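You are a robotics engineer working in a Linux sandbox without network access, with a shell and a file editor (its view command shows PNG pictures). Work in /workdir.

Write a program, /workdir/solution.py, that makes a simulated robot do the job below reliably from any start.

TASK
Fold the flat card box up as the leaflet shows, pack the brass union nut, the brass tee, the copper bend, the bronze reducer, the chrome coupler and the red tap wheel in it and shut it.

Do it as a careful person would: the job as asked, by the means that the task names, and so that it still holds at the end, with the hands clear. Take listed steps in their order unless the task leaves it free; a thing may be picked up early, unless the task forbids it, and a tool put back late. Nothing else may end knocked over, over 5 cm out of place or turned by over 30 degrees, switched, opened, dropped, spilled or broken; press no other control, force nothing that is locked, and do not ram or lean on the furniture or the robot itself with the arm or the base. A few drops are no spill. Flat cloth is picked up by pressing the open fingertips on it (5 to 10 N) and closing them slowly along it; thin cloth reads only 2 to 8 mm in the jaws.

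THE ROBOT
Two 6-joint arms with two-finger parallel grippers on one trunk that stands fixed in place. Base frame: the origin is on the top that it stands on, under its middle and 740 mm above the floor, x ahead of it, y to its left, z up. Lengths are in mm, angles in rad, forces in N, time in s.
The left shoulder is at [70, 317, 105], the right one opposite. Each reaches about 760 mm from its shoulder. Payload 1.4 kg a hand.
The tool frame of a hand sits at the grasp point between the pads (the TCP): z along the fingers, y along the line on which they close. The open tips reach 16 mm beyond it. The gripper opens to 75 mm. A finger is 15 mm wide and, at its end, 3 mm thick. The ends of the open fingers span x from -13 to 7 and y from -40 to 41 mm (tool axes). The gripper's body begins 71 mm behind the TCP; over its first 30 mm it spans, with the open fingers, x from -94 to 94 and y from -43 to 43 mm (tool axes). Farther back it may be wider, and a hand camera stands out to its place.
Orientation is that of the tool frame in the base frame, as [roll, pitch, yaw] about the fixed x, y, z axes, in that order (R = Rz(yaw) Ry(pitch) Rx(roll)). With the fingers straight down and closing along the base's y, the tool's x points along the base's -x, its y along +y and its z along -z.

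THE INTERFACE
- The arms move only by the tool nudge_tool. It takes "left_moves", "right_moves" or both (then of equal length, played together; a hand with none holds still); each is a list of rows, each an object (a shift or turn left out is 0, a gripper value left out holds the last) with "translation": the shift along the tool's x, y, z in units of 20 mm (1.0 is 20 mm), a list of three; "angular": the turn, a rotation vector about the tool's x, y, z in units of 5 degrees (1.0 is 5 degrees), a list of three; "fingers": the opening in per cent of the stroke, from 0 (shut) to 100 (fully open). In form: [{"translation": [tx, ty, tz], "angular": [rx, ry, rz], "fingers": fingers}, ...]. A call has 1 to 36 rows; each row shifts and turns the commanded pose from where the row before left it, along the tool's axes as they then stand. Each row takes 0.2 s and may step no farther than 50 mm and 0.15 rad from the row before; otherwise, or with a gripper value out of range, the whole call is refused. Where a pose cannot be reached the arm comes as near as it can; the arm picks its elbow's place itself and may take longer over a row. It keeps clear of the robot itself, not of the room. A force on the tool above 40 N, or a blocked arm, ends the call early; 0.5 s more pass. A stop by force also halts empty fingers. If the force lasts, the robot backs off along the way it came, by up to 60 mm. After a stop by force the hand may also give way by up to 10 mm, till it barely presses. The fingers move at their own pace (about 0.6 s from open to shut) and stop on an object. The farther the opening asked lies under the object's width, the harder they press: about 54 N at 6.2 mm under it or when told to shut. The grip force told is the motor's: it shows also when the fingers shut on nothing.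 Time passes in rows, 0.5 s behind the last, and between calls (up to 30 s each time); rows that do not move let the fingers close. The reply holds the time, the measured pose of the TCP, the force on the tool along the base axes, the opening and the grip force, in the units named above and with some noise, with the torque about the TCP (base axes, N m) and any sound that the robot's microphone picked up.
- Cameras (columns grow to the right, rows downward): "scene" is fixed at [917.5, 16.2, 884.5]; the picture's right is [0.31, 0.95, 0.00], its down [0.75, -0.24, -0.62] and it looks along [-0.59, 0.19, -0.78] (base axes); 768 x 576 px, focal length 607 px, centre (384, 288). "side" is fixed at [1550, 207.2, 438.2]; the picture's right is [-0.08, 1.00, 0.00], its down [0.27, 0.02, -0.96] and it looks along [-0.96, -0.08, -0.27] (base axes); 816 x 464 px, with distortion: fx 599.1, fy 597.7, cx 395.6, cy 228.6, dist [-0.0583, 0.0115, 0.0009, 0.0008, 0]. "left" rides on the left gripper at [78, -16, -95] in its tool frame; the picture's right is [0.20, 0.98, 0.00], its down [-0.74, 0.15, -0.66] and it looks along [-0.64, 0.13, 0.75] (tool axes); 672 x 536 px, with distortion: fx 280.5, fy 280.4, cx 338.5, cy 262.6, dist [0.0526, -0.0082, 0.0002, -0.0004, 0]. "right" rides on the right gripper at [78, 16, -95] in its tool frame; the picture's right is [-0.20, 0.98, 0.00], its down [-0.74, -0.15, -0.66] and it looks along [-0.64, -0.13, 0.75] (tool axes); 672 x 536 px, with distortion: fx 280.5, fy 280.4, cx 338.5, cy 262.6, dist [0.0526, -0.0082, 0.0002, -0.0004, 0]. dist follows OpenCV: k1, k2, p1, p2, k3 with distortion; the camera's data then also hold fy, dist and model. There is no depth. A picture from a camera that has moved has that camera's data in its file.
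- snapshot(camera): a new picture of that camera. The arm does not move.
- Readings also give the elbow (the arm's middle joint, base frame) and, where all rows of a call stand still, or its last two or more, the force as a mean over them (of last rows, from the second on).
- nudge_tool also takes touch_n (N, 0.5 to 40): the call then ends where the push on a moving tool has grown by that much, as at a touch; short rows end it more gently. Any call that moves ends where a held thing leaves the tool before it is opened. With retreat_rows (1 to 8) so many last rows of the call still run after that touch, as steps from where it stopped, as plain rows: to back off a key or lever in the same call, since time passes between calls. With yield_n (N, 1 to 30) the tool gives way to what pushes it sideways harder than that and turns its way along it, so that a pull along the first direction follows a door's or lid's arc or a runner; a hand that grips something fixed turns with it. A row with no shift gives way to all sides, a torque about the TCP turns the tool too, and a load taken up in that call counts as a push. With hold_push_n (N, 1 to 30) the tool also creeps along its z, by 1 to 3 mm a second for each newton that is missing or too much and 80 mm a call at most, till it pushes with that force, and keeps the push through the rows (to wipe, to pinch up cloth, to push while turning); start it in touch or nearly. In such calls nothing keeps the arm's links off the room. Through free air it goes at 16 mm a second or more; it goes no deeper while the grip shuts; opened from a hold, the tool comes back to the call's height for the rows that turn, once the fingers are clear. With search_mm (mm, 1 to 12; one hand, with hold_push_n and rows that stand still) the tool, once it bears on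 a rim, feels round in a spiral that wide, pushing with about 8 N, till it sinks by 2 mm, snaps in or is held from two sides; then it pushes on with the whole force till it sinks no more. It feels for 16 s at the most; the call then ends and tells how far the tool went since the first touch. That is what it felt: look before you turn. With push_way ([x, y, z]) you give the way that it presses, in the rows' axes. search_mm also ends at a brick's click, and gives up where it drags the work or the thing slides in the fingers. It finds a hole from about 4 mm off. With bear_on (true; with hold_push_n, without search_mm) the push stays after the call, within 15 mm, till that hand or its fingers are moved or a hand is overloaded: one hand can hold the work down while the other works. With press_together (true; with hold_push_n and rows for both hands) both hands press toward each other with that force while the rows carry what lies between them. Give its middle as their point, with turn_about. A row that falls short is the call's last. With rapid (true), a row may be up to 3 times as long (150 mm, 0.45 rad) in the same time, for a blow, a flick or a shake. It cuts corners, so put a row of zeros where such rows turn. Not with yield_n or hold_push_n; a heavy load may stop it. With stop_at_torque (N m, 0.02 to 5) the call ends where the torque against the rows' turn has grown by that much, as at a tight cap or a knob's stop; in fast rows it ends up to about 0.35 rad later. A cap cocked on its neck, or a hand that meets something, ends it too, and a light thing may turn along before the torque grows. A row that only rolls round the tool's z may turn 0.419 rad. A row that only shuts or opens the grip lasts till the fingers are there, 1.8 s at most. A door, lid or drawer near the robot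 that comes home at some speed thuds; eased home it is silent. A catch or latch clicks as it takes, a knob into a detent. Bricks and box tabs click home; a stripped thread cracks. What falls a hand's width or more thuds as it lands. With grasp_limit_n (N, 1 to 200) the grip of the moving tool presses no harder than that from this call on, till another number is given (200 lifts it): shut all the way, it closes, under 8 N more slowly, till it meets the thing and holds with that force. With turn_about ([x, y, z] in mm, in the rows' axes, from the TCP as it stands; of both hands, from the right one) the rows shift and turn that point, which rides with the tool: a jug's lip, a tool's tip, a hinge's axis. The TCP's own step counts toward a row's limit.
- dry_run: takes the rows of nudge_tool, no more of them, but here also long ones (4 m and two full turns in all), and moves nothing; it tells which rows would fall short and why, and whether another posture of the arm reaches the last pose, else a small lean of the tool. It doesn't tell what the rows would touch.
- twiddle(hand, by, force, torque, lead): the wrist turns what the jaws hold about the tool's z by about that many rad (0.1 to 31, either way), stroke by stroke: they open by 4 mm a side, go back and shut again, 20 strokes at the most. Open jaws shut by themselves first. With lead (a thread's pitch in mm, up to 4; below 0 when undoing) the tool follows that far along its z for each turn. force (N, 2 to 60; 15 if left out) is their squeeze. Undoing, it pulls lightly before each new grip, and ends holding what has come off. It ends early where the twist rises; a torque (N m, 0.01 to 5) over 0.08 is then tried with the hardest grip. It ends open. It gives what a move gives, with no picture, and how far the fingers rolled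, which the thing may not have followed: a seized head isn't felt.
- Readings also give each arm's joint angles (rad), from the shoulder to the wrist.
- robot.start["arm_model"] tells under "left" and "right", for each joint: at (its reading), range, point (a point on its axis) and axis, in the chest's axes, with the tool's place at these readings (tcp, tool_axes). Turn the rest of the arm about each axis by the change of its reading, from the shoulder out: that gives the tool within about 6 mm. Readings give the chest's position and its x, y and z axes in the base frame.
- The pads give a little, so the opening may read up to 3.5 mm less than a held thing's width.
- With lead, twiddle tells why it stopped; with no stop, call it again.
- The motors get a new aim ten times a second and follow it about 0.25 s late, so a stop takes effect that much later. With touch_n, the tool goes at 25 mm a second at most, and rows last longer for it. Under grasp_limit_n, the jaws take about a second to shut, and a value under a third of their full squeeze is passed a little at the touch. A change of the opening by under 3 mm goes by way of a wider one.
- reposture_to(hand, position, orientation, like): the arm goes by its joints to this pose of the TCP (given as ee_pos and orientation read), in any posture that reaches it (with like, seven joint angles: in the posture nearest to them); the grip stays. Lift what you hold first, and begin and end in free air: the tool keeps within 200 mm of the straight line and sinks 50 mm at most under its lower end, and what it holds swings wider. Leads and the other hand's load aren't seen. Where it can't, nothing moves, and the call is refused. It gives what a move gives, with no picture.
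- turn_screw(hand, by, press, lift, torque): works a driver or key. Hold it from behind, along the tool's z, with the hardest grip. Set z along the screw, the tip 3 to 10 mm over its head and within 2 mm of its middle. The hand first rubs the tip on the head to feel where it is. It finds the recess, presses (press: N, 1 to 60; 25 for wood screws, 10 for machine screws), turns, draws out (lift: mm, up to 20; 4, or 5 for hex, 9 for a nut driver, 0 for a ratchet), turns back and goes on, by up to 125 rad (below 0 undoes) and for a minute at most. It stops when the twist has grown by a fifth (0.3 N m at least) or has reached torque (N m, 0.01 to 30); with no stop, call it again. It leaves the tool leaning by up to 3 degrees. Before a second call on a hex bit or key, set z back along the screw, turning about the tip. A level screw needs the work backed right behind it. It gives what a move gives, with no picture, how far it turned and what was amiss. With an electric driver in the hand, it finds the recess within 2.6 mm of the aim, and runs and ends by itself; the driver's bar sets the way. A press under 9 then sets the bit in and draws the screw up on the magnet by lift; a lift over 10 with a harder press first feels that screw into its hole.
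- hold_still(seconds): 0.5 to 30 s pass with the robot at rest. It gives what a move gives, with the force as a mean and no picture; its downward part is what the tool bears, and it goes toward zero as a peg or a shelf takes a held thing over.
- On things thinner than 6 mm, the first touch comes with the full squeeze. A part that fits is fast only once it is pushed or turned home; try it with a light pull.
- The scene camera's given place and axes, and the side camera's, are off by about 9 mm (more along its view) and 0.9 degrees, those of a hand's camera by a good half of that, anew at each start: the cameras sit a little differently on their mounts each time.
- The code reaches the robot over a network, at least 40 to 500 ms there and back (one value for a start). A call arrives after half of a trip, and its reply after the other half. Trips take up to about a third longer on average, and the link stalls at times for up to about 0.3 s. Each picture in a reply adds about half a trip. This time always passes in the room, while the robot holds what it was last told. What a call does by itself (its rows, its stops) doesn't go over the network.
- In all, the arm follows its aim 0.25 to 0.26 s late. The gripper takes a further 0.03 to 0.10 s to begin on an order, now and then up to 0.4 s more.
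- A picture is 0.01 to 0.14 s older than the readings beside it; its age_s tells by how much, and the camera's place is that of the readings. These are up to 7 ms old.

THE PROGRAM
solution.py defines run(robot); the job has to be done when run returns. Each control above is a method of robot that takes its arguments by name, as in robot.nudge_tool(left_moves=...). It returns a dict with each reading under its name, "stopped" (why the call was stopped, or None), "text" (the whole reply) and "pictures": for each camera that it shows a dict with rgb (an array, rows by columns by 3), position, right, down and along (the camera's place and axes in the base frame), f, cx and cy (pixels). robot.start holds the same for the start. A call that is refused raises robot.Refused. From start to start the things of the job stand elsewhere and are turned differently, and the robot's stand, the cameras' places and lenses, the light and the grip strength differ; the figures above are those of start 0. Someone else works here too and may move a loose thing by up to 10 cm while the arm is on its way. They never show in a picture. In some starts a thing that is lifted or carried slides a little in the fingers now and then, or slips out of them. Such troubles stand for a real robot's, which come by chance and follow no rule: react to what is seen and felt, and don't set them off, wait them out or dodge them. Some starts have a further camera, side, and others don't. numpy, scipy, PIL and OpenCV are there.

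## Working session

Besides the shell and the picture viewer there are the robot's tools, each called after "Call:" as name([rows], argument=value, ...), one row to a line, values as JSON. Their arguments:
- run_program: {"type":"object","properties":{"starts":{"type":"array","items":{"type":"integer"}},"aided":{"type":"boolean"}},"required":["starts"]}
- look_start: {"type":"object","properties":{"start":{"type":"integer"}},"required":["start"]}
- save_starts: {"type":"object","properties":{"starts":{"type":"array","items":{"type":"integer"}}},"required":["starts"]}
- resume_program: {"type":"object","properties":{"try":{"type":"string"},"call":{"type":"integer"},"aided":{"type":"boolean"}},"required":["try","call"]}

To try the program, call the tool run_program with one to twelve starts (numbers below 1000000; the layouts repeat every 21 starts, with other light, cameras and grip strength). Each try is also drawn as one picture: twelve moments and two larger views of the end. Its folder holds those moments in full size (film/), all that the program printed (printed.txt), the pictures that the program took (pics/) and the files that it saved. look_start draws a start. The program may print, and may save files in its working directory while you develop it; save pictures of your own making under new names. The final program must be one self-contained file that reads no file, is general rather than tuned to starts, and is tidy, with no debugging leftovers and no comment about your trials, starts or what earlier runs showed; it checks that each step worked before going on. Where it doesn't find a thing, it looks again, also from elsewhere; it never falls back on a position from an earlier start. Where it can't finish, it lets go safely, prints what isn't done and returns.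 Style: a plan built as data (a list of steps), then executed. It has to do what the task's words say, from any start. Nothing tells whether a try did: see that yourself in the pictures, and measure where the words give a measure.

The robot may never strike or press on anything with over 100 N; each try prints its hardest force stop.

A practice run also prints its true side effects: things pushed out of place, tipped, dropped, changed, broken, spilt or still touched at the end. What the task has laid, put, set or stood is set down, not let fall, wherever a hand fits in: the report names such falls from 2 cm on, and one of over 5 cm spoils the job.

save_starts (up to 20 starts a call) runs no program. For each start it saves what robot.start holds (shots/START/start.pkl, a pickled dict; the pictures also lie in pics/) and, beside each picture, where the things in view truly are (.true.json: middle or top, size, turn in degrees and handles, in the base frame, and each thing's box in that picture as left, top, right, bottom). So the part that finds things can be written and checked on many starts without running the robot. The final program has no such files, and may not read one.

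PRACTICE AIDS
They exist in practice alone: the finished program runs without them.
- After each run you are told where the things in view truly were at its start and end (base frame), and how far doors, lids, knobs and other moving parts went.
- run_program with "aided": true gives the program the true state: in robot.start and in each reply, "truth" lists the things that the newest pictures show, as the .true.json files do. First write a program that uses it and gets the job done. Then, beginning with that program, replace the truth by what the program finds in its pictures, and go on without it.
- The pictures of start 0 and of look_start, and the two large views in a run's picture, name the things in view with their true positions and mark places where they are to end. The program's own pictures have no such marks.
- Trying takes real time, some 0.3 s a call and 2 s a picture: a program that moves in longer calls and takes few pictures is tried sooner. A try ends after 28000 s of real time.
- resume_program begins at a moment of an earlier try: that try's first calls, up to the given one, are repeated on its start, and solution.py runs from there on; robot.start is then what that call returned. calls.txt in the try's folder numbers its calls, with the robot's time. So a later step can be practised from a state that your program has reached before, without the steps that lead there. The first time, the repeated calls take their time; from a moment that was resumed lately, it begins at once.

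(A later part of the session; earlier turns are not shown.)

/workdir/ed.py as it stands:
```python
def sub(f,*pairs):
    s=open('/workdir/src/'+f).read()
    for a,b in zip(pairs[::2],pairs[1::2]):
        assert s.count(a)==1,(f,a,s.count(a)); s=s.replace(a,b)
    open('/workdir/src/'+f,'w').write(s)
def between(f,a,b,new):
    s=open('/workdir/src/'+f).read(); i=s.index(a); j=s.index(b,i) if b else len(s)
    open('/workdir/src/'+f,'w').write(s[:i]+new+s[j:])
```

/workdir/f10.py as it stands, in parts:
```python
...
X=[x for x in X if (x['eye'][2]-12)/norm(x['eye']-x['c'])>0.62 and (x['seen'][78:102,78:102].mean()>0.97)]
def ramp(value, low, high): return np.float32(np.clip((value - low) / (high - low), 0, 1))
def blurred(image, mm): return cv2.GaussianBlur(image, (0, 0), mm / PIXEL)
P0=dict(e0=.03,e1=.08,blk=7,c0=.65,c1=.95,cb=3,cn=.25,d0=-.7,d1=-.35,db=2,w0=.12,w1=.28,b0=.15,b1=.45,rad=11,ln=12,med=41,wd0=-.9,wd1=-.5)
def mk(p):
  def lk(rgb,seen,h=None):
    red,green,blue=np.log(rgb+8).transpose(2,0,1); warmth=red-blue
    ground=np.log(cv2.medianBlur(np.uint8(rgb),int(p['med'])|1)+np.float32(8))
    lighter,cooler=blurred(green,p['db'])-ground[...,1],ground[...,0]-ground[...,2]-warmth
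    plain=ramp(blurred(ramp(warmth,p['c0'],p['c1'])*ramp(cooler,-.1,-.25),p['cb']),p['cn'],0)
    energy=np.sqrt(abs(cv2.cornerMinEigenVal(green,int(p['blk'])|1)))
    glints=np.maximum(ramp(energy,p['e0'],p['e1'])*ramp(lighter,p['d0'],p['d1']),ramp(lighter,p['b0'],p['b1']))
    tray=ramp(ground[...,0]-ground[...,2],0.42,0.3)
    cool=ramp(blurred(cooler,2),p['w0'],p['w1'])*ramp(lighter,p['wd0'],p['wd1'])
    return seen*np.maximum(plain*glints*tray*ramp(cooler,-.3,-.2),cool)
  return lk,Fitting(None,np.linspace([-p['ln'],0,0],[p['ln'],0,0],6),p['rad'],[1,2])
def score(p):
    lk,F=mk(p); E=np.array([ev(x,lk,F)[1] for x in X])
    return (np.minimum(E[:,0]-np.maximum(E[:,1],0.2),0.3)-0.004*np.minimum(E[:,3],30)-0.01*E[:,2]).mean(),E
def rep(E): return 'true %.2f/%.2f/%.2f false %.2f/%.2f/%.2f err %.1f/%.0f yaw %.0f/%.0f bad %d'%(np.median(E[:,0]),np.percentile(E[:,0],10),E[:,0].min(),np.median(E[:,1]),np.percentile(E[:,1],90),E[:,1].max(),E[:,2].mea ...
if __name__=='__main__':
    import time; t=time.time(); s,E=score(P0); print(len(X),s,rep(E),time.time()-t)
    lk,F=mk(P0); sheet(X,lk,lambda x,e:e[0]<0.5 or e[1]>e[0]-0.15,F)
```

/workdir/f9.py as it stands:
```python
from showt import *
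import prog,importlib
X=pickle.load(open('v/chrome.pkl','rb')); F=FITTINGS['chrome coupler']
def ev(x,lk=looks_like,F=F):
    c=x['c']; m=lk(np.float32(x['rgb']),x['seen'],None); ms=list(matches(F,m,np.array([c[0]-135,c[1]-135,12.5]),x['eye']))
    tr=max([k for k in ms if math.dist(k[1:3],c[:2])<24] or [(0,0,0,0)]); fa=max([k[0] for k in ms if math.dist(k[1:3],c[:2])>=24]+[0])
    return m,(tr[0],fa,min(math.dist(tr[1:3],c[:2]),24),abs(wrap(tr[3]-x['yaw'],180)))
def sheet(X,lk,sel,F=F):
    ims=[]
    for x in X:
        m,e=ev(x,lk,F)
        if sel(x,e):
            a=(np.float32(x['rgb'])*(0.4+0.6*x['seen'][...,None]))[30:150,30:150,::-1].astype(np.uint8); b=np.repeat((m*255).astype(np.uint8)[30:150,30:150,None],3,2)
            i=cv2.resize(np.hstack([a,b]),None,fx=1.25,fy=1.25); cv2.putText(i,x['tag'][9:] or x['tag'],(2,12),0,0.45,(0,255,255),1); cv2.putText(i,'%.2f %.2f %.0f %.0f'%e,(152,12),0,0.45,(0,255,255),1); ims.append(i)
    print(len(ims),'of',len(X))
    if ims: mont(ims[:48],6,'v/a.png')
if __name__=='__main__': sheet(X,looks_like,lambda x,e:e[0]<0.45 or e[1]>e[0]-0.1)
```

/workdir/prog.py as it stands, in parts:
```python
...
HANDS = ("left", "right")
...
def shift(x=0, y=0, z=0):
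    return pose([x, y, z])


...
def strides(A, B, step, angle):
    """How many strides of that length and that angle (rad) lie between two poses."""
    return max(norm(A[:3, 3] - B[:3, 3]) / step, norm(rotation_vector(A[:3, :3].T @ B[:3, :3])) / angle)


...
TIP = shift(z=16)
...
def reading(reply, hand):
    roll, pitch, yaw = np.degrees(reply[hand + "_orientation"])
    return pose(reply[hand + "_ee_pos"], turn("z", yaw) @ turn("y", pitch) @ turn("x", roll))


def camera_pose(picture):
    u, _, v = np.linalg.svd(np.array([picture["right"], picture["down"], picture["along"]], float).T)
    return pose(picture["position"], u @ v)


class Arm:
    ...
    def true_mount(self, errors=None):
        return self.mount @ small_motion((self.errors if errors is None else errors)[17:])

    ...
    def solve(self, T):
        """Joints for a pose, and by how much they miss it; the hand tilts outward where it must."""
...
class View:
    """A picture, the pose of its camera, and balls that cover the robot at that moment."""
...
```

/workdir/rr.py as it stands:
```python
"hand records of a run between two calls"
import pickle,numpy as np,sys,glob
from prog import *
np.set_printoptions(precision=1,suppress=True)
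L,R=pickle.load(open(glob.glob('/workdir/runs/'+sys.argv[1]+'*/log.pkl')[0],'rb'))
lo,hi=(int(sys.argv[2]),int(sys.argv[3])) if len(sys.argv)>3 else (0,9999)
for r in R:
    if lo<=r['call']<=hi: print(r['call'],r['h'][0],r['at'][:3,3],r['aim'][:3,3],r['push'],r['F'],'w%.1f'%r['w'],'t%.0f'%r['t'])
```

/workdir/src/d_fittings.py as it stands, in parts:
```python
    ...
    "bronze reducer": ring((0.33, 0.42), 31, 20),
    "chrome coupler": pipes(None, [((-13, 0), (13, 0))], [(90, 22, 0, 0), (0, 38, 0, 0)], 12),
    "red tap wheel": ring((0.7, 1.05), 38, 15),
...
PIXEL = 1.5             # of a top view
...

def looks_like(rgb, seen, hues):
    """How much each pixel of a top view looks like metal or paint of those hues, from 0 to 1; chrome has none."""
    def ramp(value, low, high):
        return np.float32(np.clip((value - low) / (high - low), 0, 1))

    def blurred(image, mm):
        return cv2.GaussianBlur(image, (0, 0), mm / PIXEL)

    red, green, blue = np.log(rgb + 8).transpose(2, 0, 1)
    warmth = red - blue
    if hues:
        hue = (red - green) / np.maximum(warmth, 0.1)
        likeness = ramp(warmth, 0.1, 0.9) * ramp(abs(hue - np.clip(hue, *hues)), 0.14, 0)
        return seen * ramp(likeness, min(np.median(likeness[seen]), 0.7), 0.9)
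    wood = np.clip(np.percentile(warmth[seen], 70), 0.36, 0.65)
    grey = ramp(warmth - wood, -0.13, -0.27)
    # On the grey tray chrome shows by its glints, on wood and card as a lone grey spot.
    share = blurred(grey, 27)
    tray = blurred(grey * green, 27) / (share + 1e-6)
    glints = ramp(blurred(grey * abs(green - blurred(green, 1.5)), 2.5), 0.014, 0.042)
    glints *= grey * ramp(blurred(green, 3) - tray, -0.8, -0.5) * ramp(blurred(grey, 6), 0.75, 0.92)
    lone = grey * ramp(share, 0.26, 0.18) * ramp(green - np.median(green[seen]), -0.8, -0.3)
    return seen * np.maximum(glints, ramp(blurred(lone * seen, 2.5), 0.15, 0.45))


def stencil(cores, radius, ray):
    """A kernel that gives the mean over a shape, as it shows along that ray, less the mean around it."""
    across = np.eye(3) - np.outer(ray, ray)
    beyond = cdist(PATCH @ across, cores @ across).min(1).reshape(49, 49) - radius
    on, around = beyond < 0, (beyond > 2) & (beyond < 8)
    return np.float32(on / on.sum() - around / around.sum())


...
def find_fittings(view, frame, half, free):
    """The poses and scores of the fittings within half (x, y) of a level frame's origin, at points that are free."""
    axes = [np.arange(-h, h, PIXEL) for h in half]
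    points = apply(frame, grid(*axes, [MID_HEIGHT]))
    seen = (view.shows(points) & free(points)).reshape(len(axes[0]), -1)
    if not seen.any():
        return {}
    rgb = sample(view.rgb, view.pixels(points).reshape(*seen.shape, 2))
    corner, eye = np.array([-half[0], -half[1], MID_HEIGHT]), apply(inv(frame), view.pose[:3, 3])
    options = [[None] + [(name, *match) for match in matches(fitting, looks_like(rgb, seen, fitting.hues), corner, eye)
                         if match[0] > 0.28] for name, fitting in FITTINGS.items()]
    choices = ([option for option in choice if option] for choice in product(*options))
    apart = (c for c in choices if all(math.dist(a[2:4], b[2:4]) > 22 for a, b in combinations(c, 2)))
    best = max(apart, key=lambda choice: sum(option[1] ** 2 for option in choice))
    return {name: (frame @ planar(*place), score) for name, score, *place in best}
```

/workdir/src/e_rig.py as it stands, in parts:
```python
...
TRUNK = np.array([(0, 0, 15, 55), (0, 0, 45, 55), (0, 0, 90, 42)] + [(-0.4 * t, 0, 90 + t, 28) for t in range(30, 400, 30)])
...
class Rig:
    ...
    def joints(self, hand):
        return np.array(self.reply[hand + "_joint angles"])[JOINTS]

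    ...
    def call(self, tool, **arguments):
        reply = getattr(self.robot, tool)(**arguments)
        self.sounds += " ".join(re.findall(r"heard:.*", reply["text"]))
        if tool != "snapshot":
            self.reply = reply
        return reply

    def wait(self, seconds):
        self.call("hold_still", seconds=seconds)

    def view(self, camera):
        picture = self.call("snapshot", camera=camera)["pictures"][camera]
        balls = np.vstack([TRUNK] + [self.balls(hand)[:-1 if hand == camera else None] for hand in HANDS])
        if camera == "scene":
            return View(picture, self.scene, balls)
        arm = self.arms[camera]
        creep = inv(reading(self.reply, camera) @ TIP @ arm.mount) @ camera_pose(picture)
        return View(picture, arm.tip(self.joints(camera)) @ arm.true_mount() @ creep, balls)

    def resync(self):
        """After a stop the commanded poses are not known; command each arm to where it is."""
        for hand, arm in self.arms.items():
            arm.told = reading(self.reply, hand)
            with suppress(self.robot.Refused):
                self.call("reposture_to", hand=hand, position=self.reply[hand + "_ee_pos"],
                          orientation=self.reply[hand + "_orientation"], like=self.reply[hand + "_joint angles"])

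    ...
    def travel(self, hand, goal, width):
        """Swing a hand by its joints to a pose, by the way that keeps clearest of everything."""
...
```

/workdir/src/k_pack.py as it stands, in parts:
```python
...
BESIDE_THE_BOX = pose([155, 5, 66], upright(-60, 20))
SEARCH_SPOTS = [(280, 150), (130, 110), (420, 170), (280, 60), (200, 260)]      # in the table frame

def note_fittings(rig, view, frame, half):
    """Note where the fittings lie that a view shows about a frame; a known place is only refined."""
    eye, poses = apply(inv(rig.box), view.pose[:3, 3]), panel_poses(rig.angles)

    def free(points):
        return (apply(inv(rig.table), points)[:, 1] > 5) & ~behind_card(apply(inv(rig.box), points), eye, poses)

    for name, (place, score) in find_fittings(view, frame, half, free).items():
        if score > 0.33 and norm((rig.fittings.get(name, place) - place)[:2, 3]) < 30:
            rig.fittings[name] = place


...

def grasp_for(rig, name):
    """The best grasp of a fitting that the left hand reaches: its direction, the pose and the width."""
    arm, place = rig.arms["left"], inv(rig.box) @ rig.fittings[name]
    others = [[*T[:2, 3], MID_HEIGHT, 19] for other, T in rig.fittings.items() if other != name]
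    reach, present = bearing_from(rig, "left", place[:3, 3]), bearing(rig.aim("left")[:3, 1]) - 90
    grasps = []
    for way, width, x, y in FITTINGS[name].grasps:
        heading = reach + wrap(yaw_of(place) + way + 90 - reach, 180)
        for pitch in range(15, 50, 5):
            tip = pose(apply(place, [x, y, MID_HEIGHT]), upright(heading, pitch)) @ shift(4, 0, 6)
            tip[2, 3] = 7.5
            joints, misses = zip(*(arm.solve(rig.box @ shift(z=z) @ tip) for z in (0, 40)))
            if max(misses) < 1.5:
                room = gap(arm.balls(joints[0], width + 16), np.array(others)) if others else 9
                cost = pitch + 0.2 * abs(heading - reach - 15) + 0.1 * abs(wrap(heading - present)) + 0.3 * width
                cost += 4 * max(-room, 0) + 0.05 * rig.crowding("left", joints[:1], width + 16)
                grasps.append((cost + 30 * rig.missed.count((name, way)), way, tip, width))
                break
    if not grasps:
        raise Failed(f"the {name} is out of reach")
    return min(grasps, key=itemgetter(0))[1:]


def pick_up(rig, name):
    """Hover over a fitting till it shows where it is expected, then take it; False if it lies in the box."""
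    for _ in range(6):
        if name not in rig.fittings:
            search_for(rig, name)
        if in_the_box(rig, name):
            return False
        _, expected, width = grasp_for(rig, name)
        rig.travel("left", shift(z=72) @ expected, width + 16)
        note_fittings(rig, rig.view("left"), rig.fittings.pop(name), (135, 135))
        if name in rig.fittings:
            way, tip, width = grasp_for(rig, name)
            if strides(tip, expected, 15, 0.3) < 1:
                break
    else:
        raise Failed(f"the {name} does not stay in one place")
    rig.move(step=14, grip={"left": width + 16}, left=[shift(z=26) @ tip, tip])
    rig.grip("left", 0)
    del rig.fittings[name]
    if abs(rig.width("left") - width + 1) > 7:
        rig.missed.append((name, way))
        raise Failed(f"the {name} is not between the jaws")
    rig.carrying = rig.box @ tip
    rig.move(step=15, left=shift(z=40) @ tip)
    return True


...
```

```bash
cd /workdir; cat > /tmp/e.py <<'E'
import sys; sys.path.insert(0,'/workdir')
from ed import *
between('d_fittings.py','def looks_like','def stencil','''def ramp(value, low, high):
    return np.float32(np.clip((value - low) / (high - low), 0, 1))


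def blurred(image, mm):
    return cv2.GaussianBlur(image, (0, 0), mm / PIXEL)


def looks_like(rgb, seen, hues):
    """How much each pixel of a top view looks like metal or paint of those hues, from 0 to 1; chrome has none."""
    red, green, blue = np.log(rgb + 8).transpose(2, 0, 1)
    warmth = red - blue
    if hues:
        hue = (red - green) / np.maximum(warmth, 0.1)
        likeness = ramp(warmth, 0.1, 0.9) * ramp(abs(hue - np.clip(hue, *hues)), 0.14, 0)
        return seen * ramp(likeness, min(np.median(likeness[seen]), 0.7), 0.9)
    # On the grey tray chrome shows by its glints, on wood and card as a spot that is less warm.
    ground = np.log(cv2.medianBlur(np.uint8(rgb), 41) + np.float32(8))
    ground_warmth, lighter = np.minimum(ground[..., 0] - ground[..., 2], 0.67), blurred(green, 2) - ground[..., 1]
    glints = np.maximum(ramp(np.sqrt(abs(cv2.cornerMinEigenVal(green, 7))), 0.04, 0.2), ramp(lighter, 0.08, 0.44))
    glints *= ramp(blurred(ramp(warmth, 0.4, 0.7), 12), 0.18, 0)
    cool = ramp(blurred(ground_warmth - warmth, 6), 0.1, 0.2) * ramp(lighter, -0.58, -0.18)
    tray = ramp(ground_warmth, 0.41, 0.29)
    return seen * (glints * tray + cool * (1 - tray))


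''')
sub('d_fittings.py','[((-13, 0), (13, 0))], [(90, 22, 0, 0), (0, 38, 0, 0)], 12)','[((-12, 0), (12, 0))], [(90, 22, 0, 0), (0, 38, 0, 0)], 11)','if match[0] > 0.28]','if match[0] > 0.37]',
'''The poses and scores of the fittings''','''The poses and scores of the fittings''')
sub('k_pack.py','''(place, score) in find_fittings(view, frame, half, free).items():
        if score > 0.33 and norm(''','''(place, _) in find_fittings(view, frame, half, free).items():
        if norm(''',
'''            joints, misses = zip(*(arm.solve(rig.box @ shift(z=z) @ tip) for z in (0, 40)))
            if max(misses) < 1.5:''','''            joints, misses = zip(*(arm.solve(rig.box @ T) for T in (tip, hovering(tip))))
            if max(misses) < 1.5 and joints[0][2] > LEAST_BEND:''',
'''def grasp_for(rig''','''def hovering(tip, share=1.0):
    return shift(z=30 * share) @ tip @ shift(z=-45 * share)


def grasp_for(rig''',
'for pitch in range(15, 50, 5):','for pitch in range(15, 60, 5):',
'''        _, expected, width = grasp_for(rig, name)
        rig.travel("left", shift(z=72) @ expected, width + 16)
        note_fittings(rig, rig.view("left"), rig.fittings.pop(name), (135, 135))
        if name in rig.fittings:
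            way, tip, width = grasp_for(rig, name)
            if strides(tip, expected, 15, 0.3) < 1:
                break
''','''        way, expected, width = grasp_for(rig, name)
        rig.travel("left", hovering(expected), width + 16)
        note_fittings(rig, rig.view("left"), rig.fittings.pop(name), (135, 135))
        if name not in rig.fittings:
            rig.missed.append((name, way))
            continue
        way, tip, width = grasp_for(rig, name)
        if strides(tip, expected, 15, 0.3) < 1:
            break
''','left=[shift(z=26) @ tip, tip])','left=[hovering(tip, 0.4), tip])',
'SEARCH_SPOTS =','LEAST_BEND = 0.8            # a straighter elbow is slow to settle\nSEARCH_SPOTS =')
sub('e_rig.py','''        picture = self.call("snapshot", camera=camera)["pictures"][camera]
''','''        picture = self.call("snapshot", camera=camera)["pictures"][camera]
''')
between('e_rig.py','    def view(self','    def resync','''    def view(self, camera):
        balls = np.vstack([TRUNK] + [self.balls(hand)[:-1 if hand == camera else None] for hand in HANDS])
        for _ in range(3):
            picture = self.call("snapshot", camera=camera)["pictures"][camera]
            if camera == "scene":
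                return View(picture, self.scene, balls)
            arm = self.arms[camera]
            creep = inv(reading(self.reply, camera) @ TIP @ arm.mount) @ camera_pose(picture)
            view = View(picture, arm.tip(self.joints(camera)) @ arm.true_mount() @ creep, balls)
            if norm(creep[:3, 3]) < 2.5:
                break
            self.wait(0.5)
        return view

''')
E
python3 /tmp/e.py; python3 build.py; python3 - <<'E'
from f9 import *
from f10 import rep
X=[x for x in X if (x['eye'][2]-12)/norm(x['eye']-x['c'])>0.62 and (x['seen'][78:102,78:102].mean()>0.97)]
E=np.array([ev(x)[1] for x in X]); I=np.array([x['inbox'] for x in X]); print(rep(E[I]),I.sum()); print(rep(E[~I]))
E
for r in 13 17 2 5 8; do echo $r; grep "^STEP 30" runs/079_start$r/printed.txt; done; python3 rr.py 079_start13 472 492; echo; python3 rr.py 079_start17 452 464; echo;  python3 rr.py 079_start2 460 472; echo; python3 rr.py 079_start8 489 501
```

```text
true 0.65/0.57/0.50 false 0.01/0.25/0.35 err 8.9/11 yaw 6/12 bad 0 23
true 0.75/0.66/0.58 false 0.20/0.28/0.58 err 4.0/6 yaw 3/6 bad 0
13
STEP 30 tuck the flap in call 477 t 777 real 1343
17
STEP 30 tuck the flap in call 457 t 782 real 1359
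2
STEP 30 tuck the flap in call 465 t 756 real 1323
5
STEP 30 tuck the flap in call 469 t 773 real 1357
8
STEP 30 tuck the flap in call 494 t 840 real 1436
472 l [  1.  161.4 127.1] [ -0.1 165.1 122.1] [-0.  -1.   0.7] [ 1.4  1.  -3.3] w0.0 t770
473 l [-0.3 12.  90.9] [-0.  18.6 87.8] [-0.  -1.8 -2.3] [0.1 0.2 3.5] w0.0 t774
473 r [  0.6 -71.5  43.3] [ -0.1 -73.   41. ] [0. 2. 0.] [ 0.7 -0.3 -0.2] w0.0 t774
474 r [   0.8 -112.8   69.7] [  -0.1 -112.    72. ] [0. 0. 0.] [-2.4 -2.1 -1.1] w0.0 t777
478 l [ 0.5 14.3 83.1] [-0.  16.8 86.2] [-0.  -1.7 -2.4] [-2.6  3.6  0.1] w0.0 t785
478 r [   0.7 -113.4   69.5] [  -0.1 -112.    72. ] [0. 0. 0.] [1.  1.5 1. ] w0.0 t785
479 l [ 0.3 12.4 79.6] [-0.  11.6 84.2] [-0.  -1.5 -2.5] [-1.5  2.7  0.6] w0.0 t786
480 l [ 0.4  9.9 74.8] [-0.   7.1 80.3] [-0.  -1.2 -2.7] [1.1 2.1 2. ] w0.0 t787
481 l [ 0.8  8.9 75.2] [-0.   7.1 80.3] [-0.  -3.2 -2.7] [-0.7  6.2  4.6] w0.0 t792
481 r [  1.3 -57.7  52.5] [ -0. -58.  58.] [0. 5. 0.] [-2.3 -5.  -2.8] w0.0 t792
482 l [ 0.2  5.8 68.9] [-0.  -0.9 65.3] [-0.  -2.7 -4.4] [ 1.3  8.4 10.4] w0.0 t794
482 r [  1.6 -57.2  50.1] [ -0. -58.  57.] [0. 5. 0.] [-0.7 -4.  -0.7] w0.0 t794
483 l [ 0.4  1.7 56.1] [-0.  -0.9 65.3] [-0.  -1.2 -4.4] [2.3 0.3 3.4] w0.0 t796
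483 r [  -2.3 -112.6   70.1] [  -0.1 -112.    72. ] [0. 0. 0.] [ 1.9  0.3 -0.4] w0.0 t796
487 l [ 0.3 16.1 84.7] [-0.  16.8 86.2] [-0.  -1.7 -2.4] [-1.1 -1.1 -1. ] w0.0 t804
487 r [  -0.4 -112.8   70.6] [  -0.1 -112.    72. ] [0. 0. 0.] [-2.8 -1.2 -0.8] w0.0 t804
488 l [-0.2 11.3 80.2] [-0.  11.6 82.6] [-0.  -1.5 -2.5] [-1.5  0.5  0.6] w0.0 t805
489 l [-0.8  7.1 73. ] [-0.   7.1 78.1] [-0.  -1.2 -2.7] [ 1.8 -0.2  2.4] w0.0 t806
490 l [-0.7  7.6 73.5] [-0.   7.1 78.1] [-0.  -3.2 -2.7] [-1.4  4.3  5. ] w0.0 t810
490 r [  1.3 -57.7  50.7] [ -0. -58.  58.] [0. 5. 0.] [-1.7 -6.2 -3. ] w0.0 t810
491 l [ 0.   1.9 68.6] [-0.  -0.9 63.1] [-0.  -2.7 -4.4] [0.5 5.8 9.5] w0.0 t812
491 r [  1.5 -57.6  49.1] [ -0. -58.  57.] [0. 5. 0.] [ 1.3 -5.4 -1.8] w0.0 t812
492 l [-0.3  1.8 55.3] [-0.  -0.9 63.1] [-0.  -1.2 -4.4] [-0.9  0.7  3.8] w0.0 t815
492 r [  -2.6 -112.5   70.4] [  -0.1 -112.    72. ] [0. 0. 0.] [2.  1.6 0.8] w0.0 t815

452 l [ -0.9 162.  124.7] [ -0.1 165.  122. ] [-0.  -1.   0.7] [-0.7  1.8 -1.2] w0.0 t775
453 l [ 0.4 12.  92.1] [-0.  18.6 87.8] [-0.  -1.8 -2.3] [-0.1  0.8  3.7] w0.0 t780
453 r [  0.8 -70.3  44.3] [ -0.1 -73.   41.1] [0. 2. 0.] [ 1.  -0.4 -1.1] w0.0 t780
454 r [  -0.7 -111.2   70.7] [  -0.1 -112.    72. ] [0. 0. 0.] [-1.2 -1.2 -0.8] w0.0 t782
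458 l [ 1.4 11.4 89.7] [-0.  16.7 86.2] [-0.  -1.7 -2.4] [ 2.4 -0.5  2.3] w0.0 t790
458 r [  -0.4 -111.3   70.9] [  -0.1 -112.    72. ] [0. 0. 0.] [-2.3 -0.8 -1.4] w0.0 t790
459 l [ 0.5  6.9 78.8] [-0.  11.6 77.7] [-0.  -1.5 -2.5] [ 0.1 -0.1  3.4] w0.0 t792
460 l [ 0.6  4.6 71.1] [-0.   7.  74.6] [-0.  -1.2 -2.7] [-0.6  1.4  1.2] w0.0 t793
461 l [-0.5  5.2 68.5] [-0.   7.  74.6] [-0.  -3.2 -2.7] [-1.   2.6  1.3] w0.0 t797
461 r [  1.6 -56.3  61.5] [ -0.1 -58.   58. ] [0. 5. 0.] [ 0.4 -5.9  2.6] w0.0 t797
462 l [-1.   4.4 66.5] [-0.  -1.  59.6] [-0.  -2.7 -4.4] [-0.3  9.1 13.5] w0.0 t800
462 r [  1.8 -56.4  61.3] [ -0.1 -58.   57. ] [0. 5. 0.] [ 0.4 -8.1  6.2] w0.0 t800
463 l [ 0.  -0.6 54. ] [-0.  -1.  59.6] [-0.  -1.2 -4.4] [0.6 0.1 5.3] w0.0 t802
463 r [  -2.8 -110.6   72.4] [  -0.1 -112.    72. ] [0. 0. 0.] [2.2 1.1 0.5] w0.0 t802

460 l [  0.  163.5 122.4] [ -0.1 165.1 122. ] [ 0.  -1.   0.7] [-0.  -0.1 -2.6] w0.0 t749
461 l [-0.2 12.6 88.7] [-0.1 18.7 87.8] [ 0.  -1.8 -2.3] [0.8 0.6 1.9] w0.0 t754
461 r [ -1.2 -72.7  38.9] [ -0.2 -72.9  41.1] [-0.  2.  0.] [-0.7  1.2  0. ] w0.0 t754
462 r [  -0.7 -112.3   71.5] [  -0.1 -112.    72. ] [0. 0. 0.] [-2.8 -1.  -1.1] w0.0 t756
466 l [-0.5 11.9 84. ] [-0.1 16.8 86.2] [ 0.  -1.7 -2.4] [0.7 0.6 3.9] w0.0 t764
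466 r [   1.8 -110.7   71.7] [  -0.1 -112.    72. ] [0. 0. 0.] [ 0.1 -0.1 -0.5] w0.0 t764
467 l [-0.6  9.6 78.3] [-0.1 11.7 83.3] [ 0.  -1.5 -2.5] [-1.3  1.7  2.1] w0.0 t765
468 l [-0.6  6.8 73.2] [-0.1  7.2 80.6] [ 0.  -1.2 -2.7] [-0.9  2.6  2.2] w0.0 t766
469 l [-1.1  6.8 74.2] [-0.1  7.2 80.6] [ 0.  -3.2 -2.7] [0.4 5.3 4.2] w0.0 t770
469 r [  2.  -57.5  53.5] [ -0.1 -58.   58. ] [-0.  5.  0.] [-1.4 -6.2 -3. ] w0.0 t770
470 l [-1.   3.5 63.8] [-0.1 -0.9 65.6] [ 0.  -2.7 -4.4] [0.7 6.6 9.2] w0.0 t773
470 r [  1.2 -57.7  51.3] [ -0.1 -58.   57. ] [-0.  5.  0.] [ 0.4 -4.4 -3.2] w0.0 t773
471 l [-1.4  2.3 53.4] [-0.1 -0.9 65.6] [ 0.  -1.2 -4.4] [0.1 1.3 3. ] w0.0 t775
471 r [  -3.5 -112.1   72.7] [  -0.1 -112.    72. ] [0. 0. 0.] [ 1.   0.8 -0.3] w0.0 t775

489 l [ -1.2 163.  125.5] [ -0.  165.1 122. ] [-0.  -1.   0.7] [ 0.4  2.1 -1.6] w0.0 t832
490 l [-0.3 13.3 90.8] [-0.  18.6 87.7] [-0.  -1.8 -2.3] [ 0.3 -0.4  3.6] w0.0 t837
490 r [  1.2 -70.8  40.7] [ -0.1 -73.   41. ] [0. 2. 0.] [-2.2 -0.7  0.2] w0.0 t837
491 r [  -1.4 -110.3   70.8] [  -0.1 -112.    72. ] [0. 0. 0.] [-1.9 -1.6 -1.3] w0.0 t840
495 l [-0.2 12.3 88.5] [-0.  16.8 86.1] [-0.  -1.7 -2.4] [ 1.5 -0.6  2.5] w0.0 t847
495 r [   0.1 -109.8   70.5] [  -0.1 -112.    72. ] [0. 0. 0.] [-1.7 -1.6 -1. ] w0.0 t847
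496 l [-1.3  7.4 79.1] [-0.  11.6 78.7] [-0.  -1.5 -2.5] [ 1.3 -0.2  3.8] w0.0 t848
497 l [-1.9  5.2 72.4] [-0.   7.1 75.2] [-0.  -1.2 -2.7] [-0.3  0.   2.8] w0.0 t850
498 l [-1.7  4.7 72.8] [-0.   7.1 75.2] [-0.  -3.2 -2.7] [-0.3  5.   4.6] w0.0 t854
498 r [ -0.1 -57.3  53. ] [ -0.1 -58.   58. ] [0. 5. 0.] [-0.5 -5.4 -2.2] w0.0 t854
499 l [-1.7  1.4 62.9] [ 0.  -0.9 60.2] [-0.  -2.7 -4.4] [-0.9  8.   8.6] w0.0 t856
499 r [  0.5 -60.2  50.6] [ -0.1 -58.   57. ] [0. 5. 0.] [ 1.1 -6.  -1.5] w0.0 t856
500 l [-1.6  1.4 50.1] [ 0.  -0.9 60.2] [-0.  -1.2 -4.4] [-0.1  0.2  2.8] w0.0 t858
500 r [  -3.3 -110.5   71.5] [  -0.1 -112.    72. ] [0. 0. 0.] [2.5 2.3 1.4] w0.0 t858
```

```bash
cd /workdir; ls; cat dev.py; cat full.py; cat sumr.py; wc -l src/*
```

```text
__pycache__
a1.py
boxm.py
build.py
col.py
dev.py
dry.py
e1.py
e2.py
e3.py
ed.py
ex.py
ex_good.py
f1.py
f10.py
f11.py
f12.py
f2.py
f3.py
f4.py
f5.py
f6.py
f7.py
f8.py
f9.py
fit0.py
fit1.py
full.py
geo.py
mont.py
mot.py
mot2.py
off.py
off2.py
pics
prog.py
prog_079.py
res.py
res_at.py
rr.py
runs
s1.py
s2.py
s3.py
s4.py
s5.py
s6.py
s7.py
s8.py
shots
show.py
showt.py
solution.py
src
start0
sumr.py
t.py
t10.py
t11.py
t2.py
t3.py
t4.py
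t5.py
t6.py
t7.py
t8.py
t9.py
v
"development harness: logs views with truth, marks for resume"
import sys,pickle,time,os,traceback
sys.path.insert(0,'/workdir')
import prog
from prog import *
del run
np.set_printoptions(precision=1,suppress=True,linewidth=200)
NM={'right lid wing':'right wing','left lid wing':'left wing','lid flap':'flap'}
TAB=planar((254.6+301.3)/2**.5,(254.6-301.3)/2**.5,45)
def xy(T): return '(%.1f %.1f %.1f)'%(T[0,3],T[1,3],yaw_of(T))
def ab(n): return 'lid' if n=='lid' else ''.join(w[0] for w in n.split())
class Spy:
    def __init__(s,robot): s.robot=robot; s.start=robot.start; s.Refused=robot.Refused; s.calls=0; s.truth={}; s.known={}; s.t0=time.time()
    def __getattr__(s,n):
        def f(**k):
            r=getattr(s.robot,n)(**k); s.calls+=1; s.last=r
            if n=='snapshot': s.truth={t['name']:t for t in r.get('truth') or []}; s.known.update(s.truth)
            short=[l for l in r['text'].split('\n') if not l.startswith(('left_','right_','chest','clock')) and 'joints allow' not in l and 'so far' not in l] if n!='snapshot' else []
            if short: print('  !!',s.calls,' / '.join(short)[:260])
            return r
        return f
LOG=[]; V=dict(verbose=True)
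def truth_line(rig):
    T=rig.robot.truth; b=T.get('flat card box'); o=''
    if b: o='true '+xy(inv(TAB)@planar(*b['centre'][:2],b['yaw']))+(' tilt %d'%b['tilt'] if b.get('tilt') else '')
    return o+' '+' '.join('%s=%.0f'%(ab(NM.get(n[14:],n[14:])),t['now']) for n,t in T.items() if abs(t.get('now',0))>1.5)
_view=Rig.view
def view(rig,c):
    v=_view(rig,c); p=dict(rig.robot.last['pictures'][c]); p['rgb']=None
    LOG.append(dict(cam=c,pic=p,file=len(LOG),pose=v.pose.copy(),balls=v.balls,box=rig.box.copy(),angles=dict(rig.angles),truth=rig.robot.truth,known=dict(rig.robot.known),r={k:x for k,x in rig.reply.items() if k not in('pictures','truth')},call=rig.robot.calls,step=V.get('step')))
    os.makedirs('views',exist_ok=True); cv2.imwrite('views/%03d.png'%(len(LOG)-1),v.rgb[:,:,::-1].astype(np.uint8))
    if V['verbose']: print('   view',len(LOG)-1,c[0],truth_line(rig)[:V.get('cut',26)])
    return v
Rig.view=view
_play=Rig.play; RES=[]
def play(rig,paths,widths,*a):
    try: _play(rig,paths,widths,*a)
    finally:
        for h in paths:
            a=rig.arms[h]; RES.append(dict(h=h,call=rig.robot.calls,step=V.get('step'),err=np.degrees(rig.joints(h)-a.goal),drag=a.drag.copy(),push=a.push@rig.box[:3,:3],q=a.goal,at=rig.at(h),aim=rig.aim(h),F=np.array(rig.reply[h+'_contact_force'])@rig.box[:3,:3],w=rig.width(h),t=rig.reply['clock']))
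Rig.play=play
def wrap_print(name,fmt):
    f=getattr(prog,name)
    def g(*a,**k):
        t=time.process_time(); r=f(*a,**k)
        if sys._getframe(1).f_code.co_name not in ('search_box','<listcomp>','<genexpr>') or name!='find_box':
            if V['verbose']: print('    ',name,fmt(r,a),'%.1fs'%(time.process_time()-t))
        return r
    setattr(prog,name,g)
def tb(T): return xy(inv(V['rig'].table if V['rig'].table is not None else TAB)@T)
wrap_print('find_box',lambda r,a:tb(r[0])+' q%.2f'%r[1])
wrap_print('search_box',lambda r,a:tb(r[0])+' q%.2f'%r[1])
wrap_print('find_angle',lambda r,a:'%s %.0f q%.2f'%(a[3],*r))
wrap_print('find_table',lambda r,a:xy(inv(TAB)@r))
wrap_print('fit_arms',lambda r,a:' '.join(map(tb,r[1]))+' misses '+str(np.array(r[2])))
MARKS={}
def mark(rig,i):
    d={k:v for k,v in rig.__dict__.items() if k not in('robot','reply','sightings')}
    MARKS[i]=pickle.dumps((d,rig.robot.calls,rig.robot.known)); save()
def save():
    pickle.dump(MARKS,open('marks.pkl','wb')); pickle.dump((LOG,RES),open('log.pkl','wb'))
def setup(robot,resume=None):
    spy=Spy(robot); rig=Rig.__new__(Rig) if resume else Rig(spy); V['rig']=rig; rig.robot,rig.reply=spy,robot.start
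    if resume:
        rig.__dict__.update({k:v for k,v in Rig(type('S',(),dict(start=pickle.load(open('/workdir/shots/0/start.pkl','rb'))))).__dict__.items() if k not in('robot','reply')})
        d,spy.calls,spy.known=pickle.loads(pickle.load(open('/workdir/runs/%s/marks.pkl'%resume[0],'rb'))[resume[1]]); rig.__dict__.update(d)
        if rig.carrying is False: rig.carrying=None
    return rig
_cs=prog.creases_stand
def creases_stand(rig,places,creases):
    rig.robot.known={}; ok=_cs(rig,places,creases)
    def tr():
        K={NM.get(n[14:],n[14:]):t['now'] for n,t in rig.robot.known.items() if 'now' in t}
        return {n:K.get(n) for n in creases}
    t=tr(); print('  CHECK',ok,' '.join('%s %.0f/%s'%(ab(n),rig.angles[n],t[n]) for n in creases))
    if not ok and V.get('lenient') and all(t[n] is not None and c[0]-3<=t[n]<=c[2] for n,c in creases.items()):
        rig.angles.update({n:c[1] if t[n] is None else t[n] for n,c in creases.items()}); return True
    return ok
prog.creases_stand=creases_stand
_ls=prog.lid_shows
def lid_shows(rig,wanted):
    rig.robot.known={}; ok=_ls(rig,wanted); K={NM.get(n[14:],n[14:]):t['now'] for n,t in rig.robot.known.items() if 'now' in t}
    print('  CHECK',ok,' '.join('%s %.0f/%s'%(ab(n),rig.angles.get(n,0),K.get(n)) for n in ('back wall','lid','flap'))); return ok
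prog.lid_shows=lid_shows
exec(open('/workdir/src/y_plan.py').read(),prog.__dict__); PLAN=prog.PLAN
def steps(rig,first=0,last=99,plan=None):
    V.setdefault('lenient',True)
    try:
        for i,st in list(enumerate(plan or PLAN))[first:last]:
            V['step']=i; mark(rig,i); print('STEP',i,st.text,'call',rig.robot.calls,'t %.0f real %.0f'%(rig.reply['clock'],time.time()-rig.robot.t0))
            if not prog.carry_out(rig,st): print('FAILED'); mark(rig,i+1); prog.let_go(rig); break
        else: mark(rig,i+1)
        save(); print('END',i+1,'call',rig.robot.calls,'t %.0f real %.0f'%(rig.reply['clock'],time.time()-rig.robot.t0))
    except Exception: traceback.print_exc(file=sys.stdout,limit=-3); save()
def peek(rig,tag='',cams=('right','scene')):
    K={}
    for c in cams:
        rig.robot.snapshot(camera=c); K.update({NM.get(n[14:],n[14:]):t['now'] for n,t in rig.robot.truth.items() if 'now' in t})
        if all(n in K for n in ('front wall','wall top','inner wall')): break
    b=rig.robot.known.get('flat card box'); o=''
    if all(n in K for n in ('front wall','wall top','inner wall')):
        o='tab %s'%apply(panel_poses(K)['inner wall'],[50,-165.4,1.5])[1:]
    print('  PEEK',tag,rig.robot.calls,'R',rig.at('right')[:3,3],'w%.1f g%.0f'%(rig.width('right'),rig.reply['right_grasp_force']),o,' '.join('%s=%.1f'%(ab(n),a) for n,a in K.items() if abs(a)>1.5),'box',b and xy(inv(TAB)@planar(*b['centre'][:2],b['yaw'])),b and b.get('tilt'),rig.sounds)
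def ff(r,a):
    rig=V['rig']; T=rig.robot.truth; o=[]
    for n,(P,q) in r.items():
        t=T.get(n) or rig.robot.known.get(n); e=''
        if t:
            E=inv(rig.table@inv(TAB)@planar(*t['centre'][:2],t['yaw']))@P; e=' e(%.0f %.0f%s)'%(E[0,3],E[1,3],' %.0f'%yaw_of(E) if len(FITTINGS[n].grasps)<3 else '')
        o.append('%s %.2f%s'%(n.split()[-1],q,e))
    return ', '.join(o)
wrap_print('find_fittings',ff)
wrap_print('grasp_for',lambda r,a:'%s way %d w%d head %.0f pitch %.0f at %s'%(a[1],r[0],r[2],bearing(r[1][:3,1])-90,np.degrees(np.arccos(-r[1][2,2])),r[1][:2,3]))
_play2=Rig.play
def play2(rig,paths,*a):
    _play2(rig,paths,*a)
    if V.get('peek') and paths and rig.robot.calls>=V['peek']:
        K={}; b=None
        for c in V.get('cams',('scene','right')):
            r=rig.robot.snapshot(camera=c); K.update({NM.get(n[14:],n[14:]):t['now'] for n,t in rig.robot.truth.items() if 'now' in t}); b=rig.robot.truth.get('flat card box',b)
            os.makedirs('peek',exist_ok=True); V['n']=V.get('n',0)+1; cv2.imwrite('peek/%03d.png'%V['n'],np.asarray(r['pictures'][c]['rgb'])[:,:,::-1])
        print('  PEEK',V['n'],rig.robot.calls,'L',rig.at('left')[:3,3],'R',rig.at('right')[:3,3],'w%.0f'%rig.width('right'),' '.join('%s=%.0f'%(ab(n),a) for n,a in K.items() if n in V.get('watch',('back wall','lid','flap','left wing','right wing'))),'box',b and xy(inv(TAB)@planar(*b['centre'][:2],b['yaw'])),b and b.get('tilt'))
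Rig.play=play2
import sys; sys.path.insert(0,'/workdir')
from dev import *
def run(robot):
    V['lenient']=False
    steps(setup(robot))
"summary of runs: steps, checks, troubles"
import sys,glob,re
for a in sys.argv[1:]:
    for d in sorted(glob.glob('/workdir/runs/'+a+'*')):
        print('==',d.split('/')[-1]); o=''
        for l in open(d+'/printed.txt'):
            l=l.rstrip()
            if l.startswith('STEP'): m=re.match(r'STEP (\d+) .* call (\d+) t (\d+)',l); o+='\n'*(len(o.split('\n')[-1])>110)+' [%s c%s]'%m.groups()[:2]
            elif l.startswith('  CHECK'): o+=' '+re.sub(r'\.\d','',l[8:]).replace('True ','').replace('False','**FALSE**').replace('None','-')
            elif l.startswith(('  !!','Trouble','Not','FAILED','END','Trace','  File','The box')) or 'Error' in l: o+='\n    '+l.strip()[:170]+'\n'
        print(o.replace('\n\n','\n'))
  273 src/a_core.py
  117 src/b_box.py
  231 src/c_sight.py
   94 src/d_fittings.py
  174 src/e_rig.py
  141 src/f_blank.py
   68 src/g_look.py
  235 src/h_walls.py
  133 src/i_lid.py
  142 src/k_pack.py
  103 src/l_shut.py
   38 src/x_recover.py
   82 src/y_plan.py
 1831 total
```

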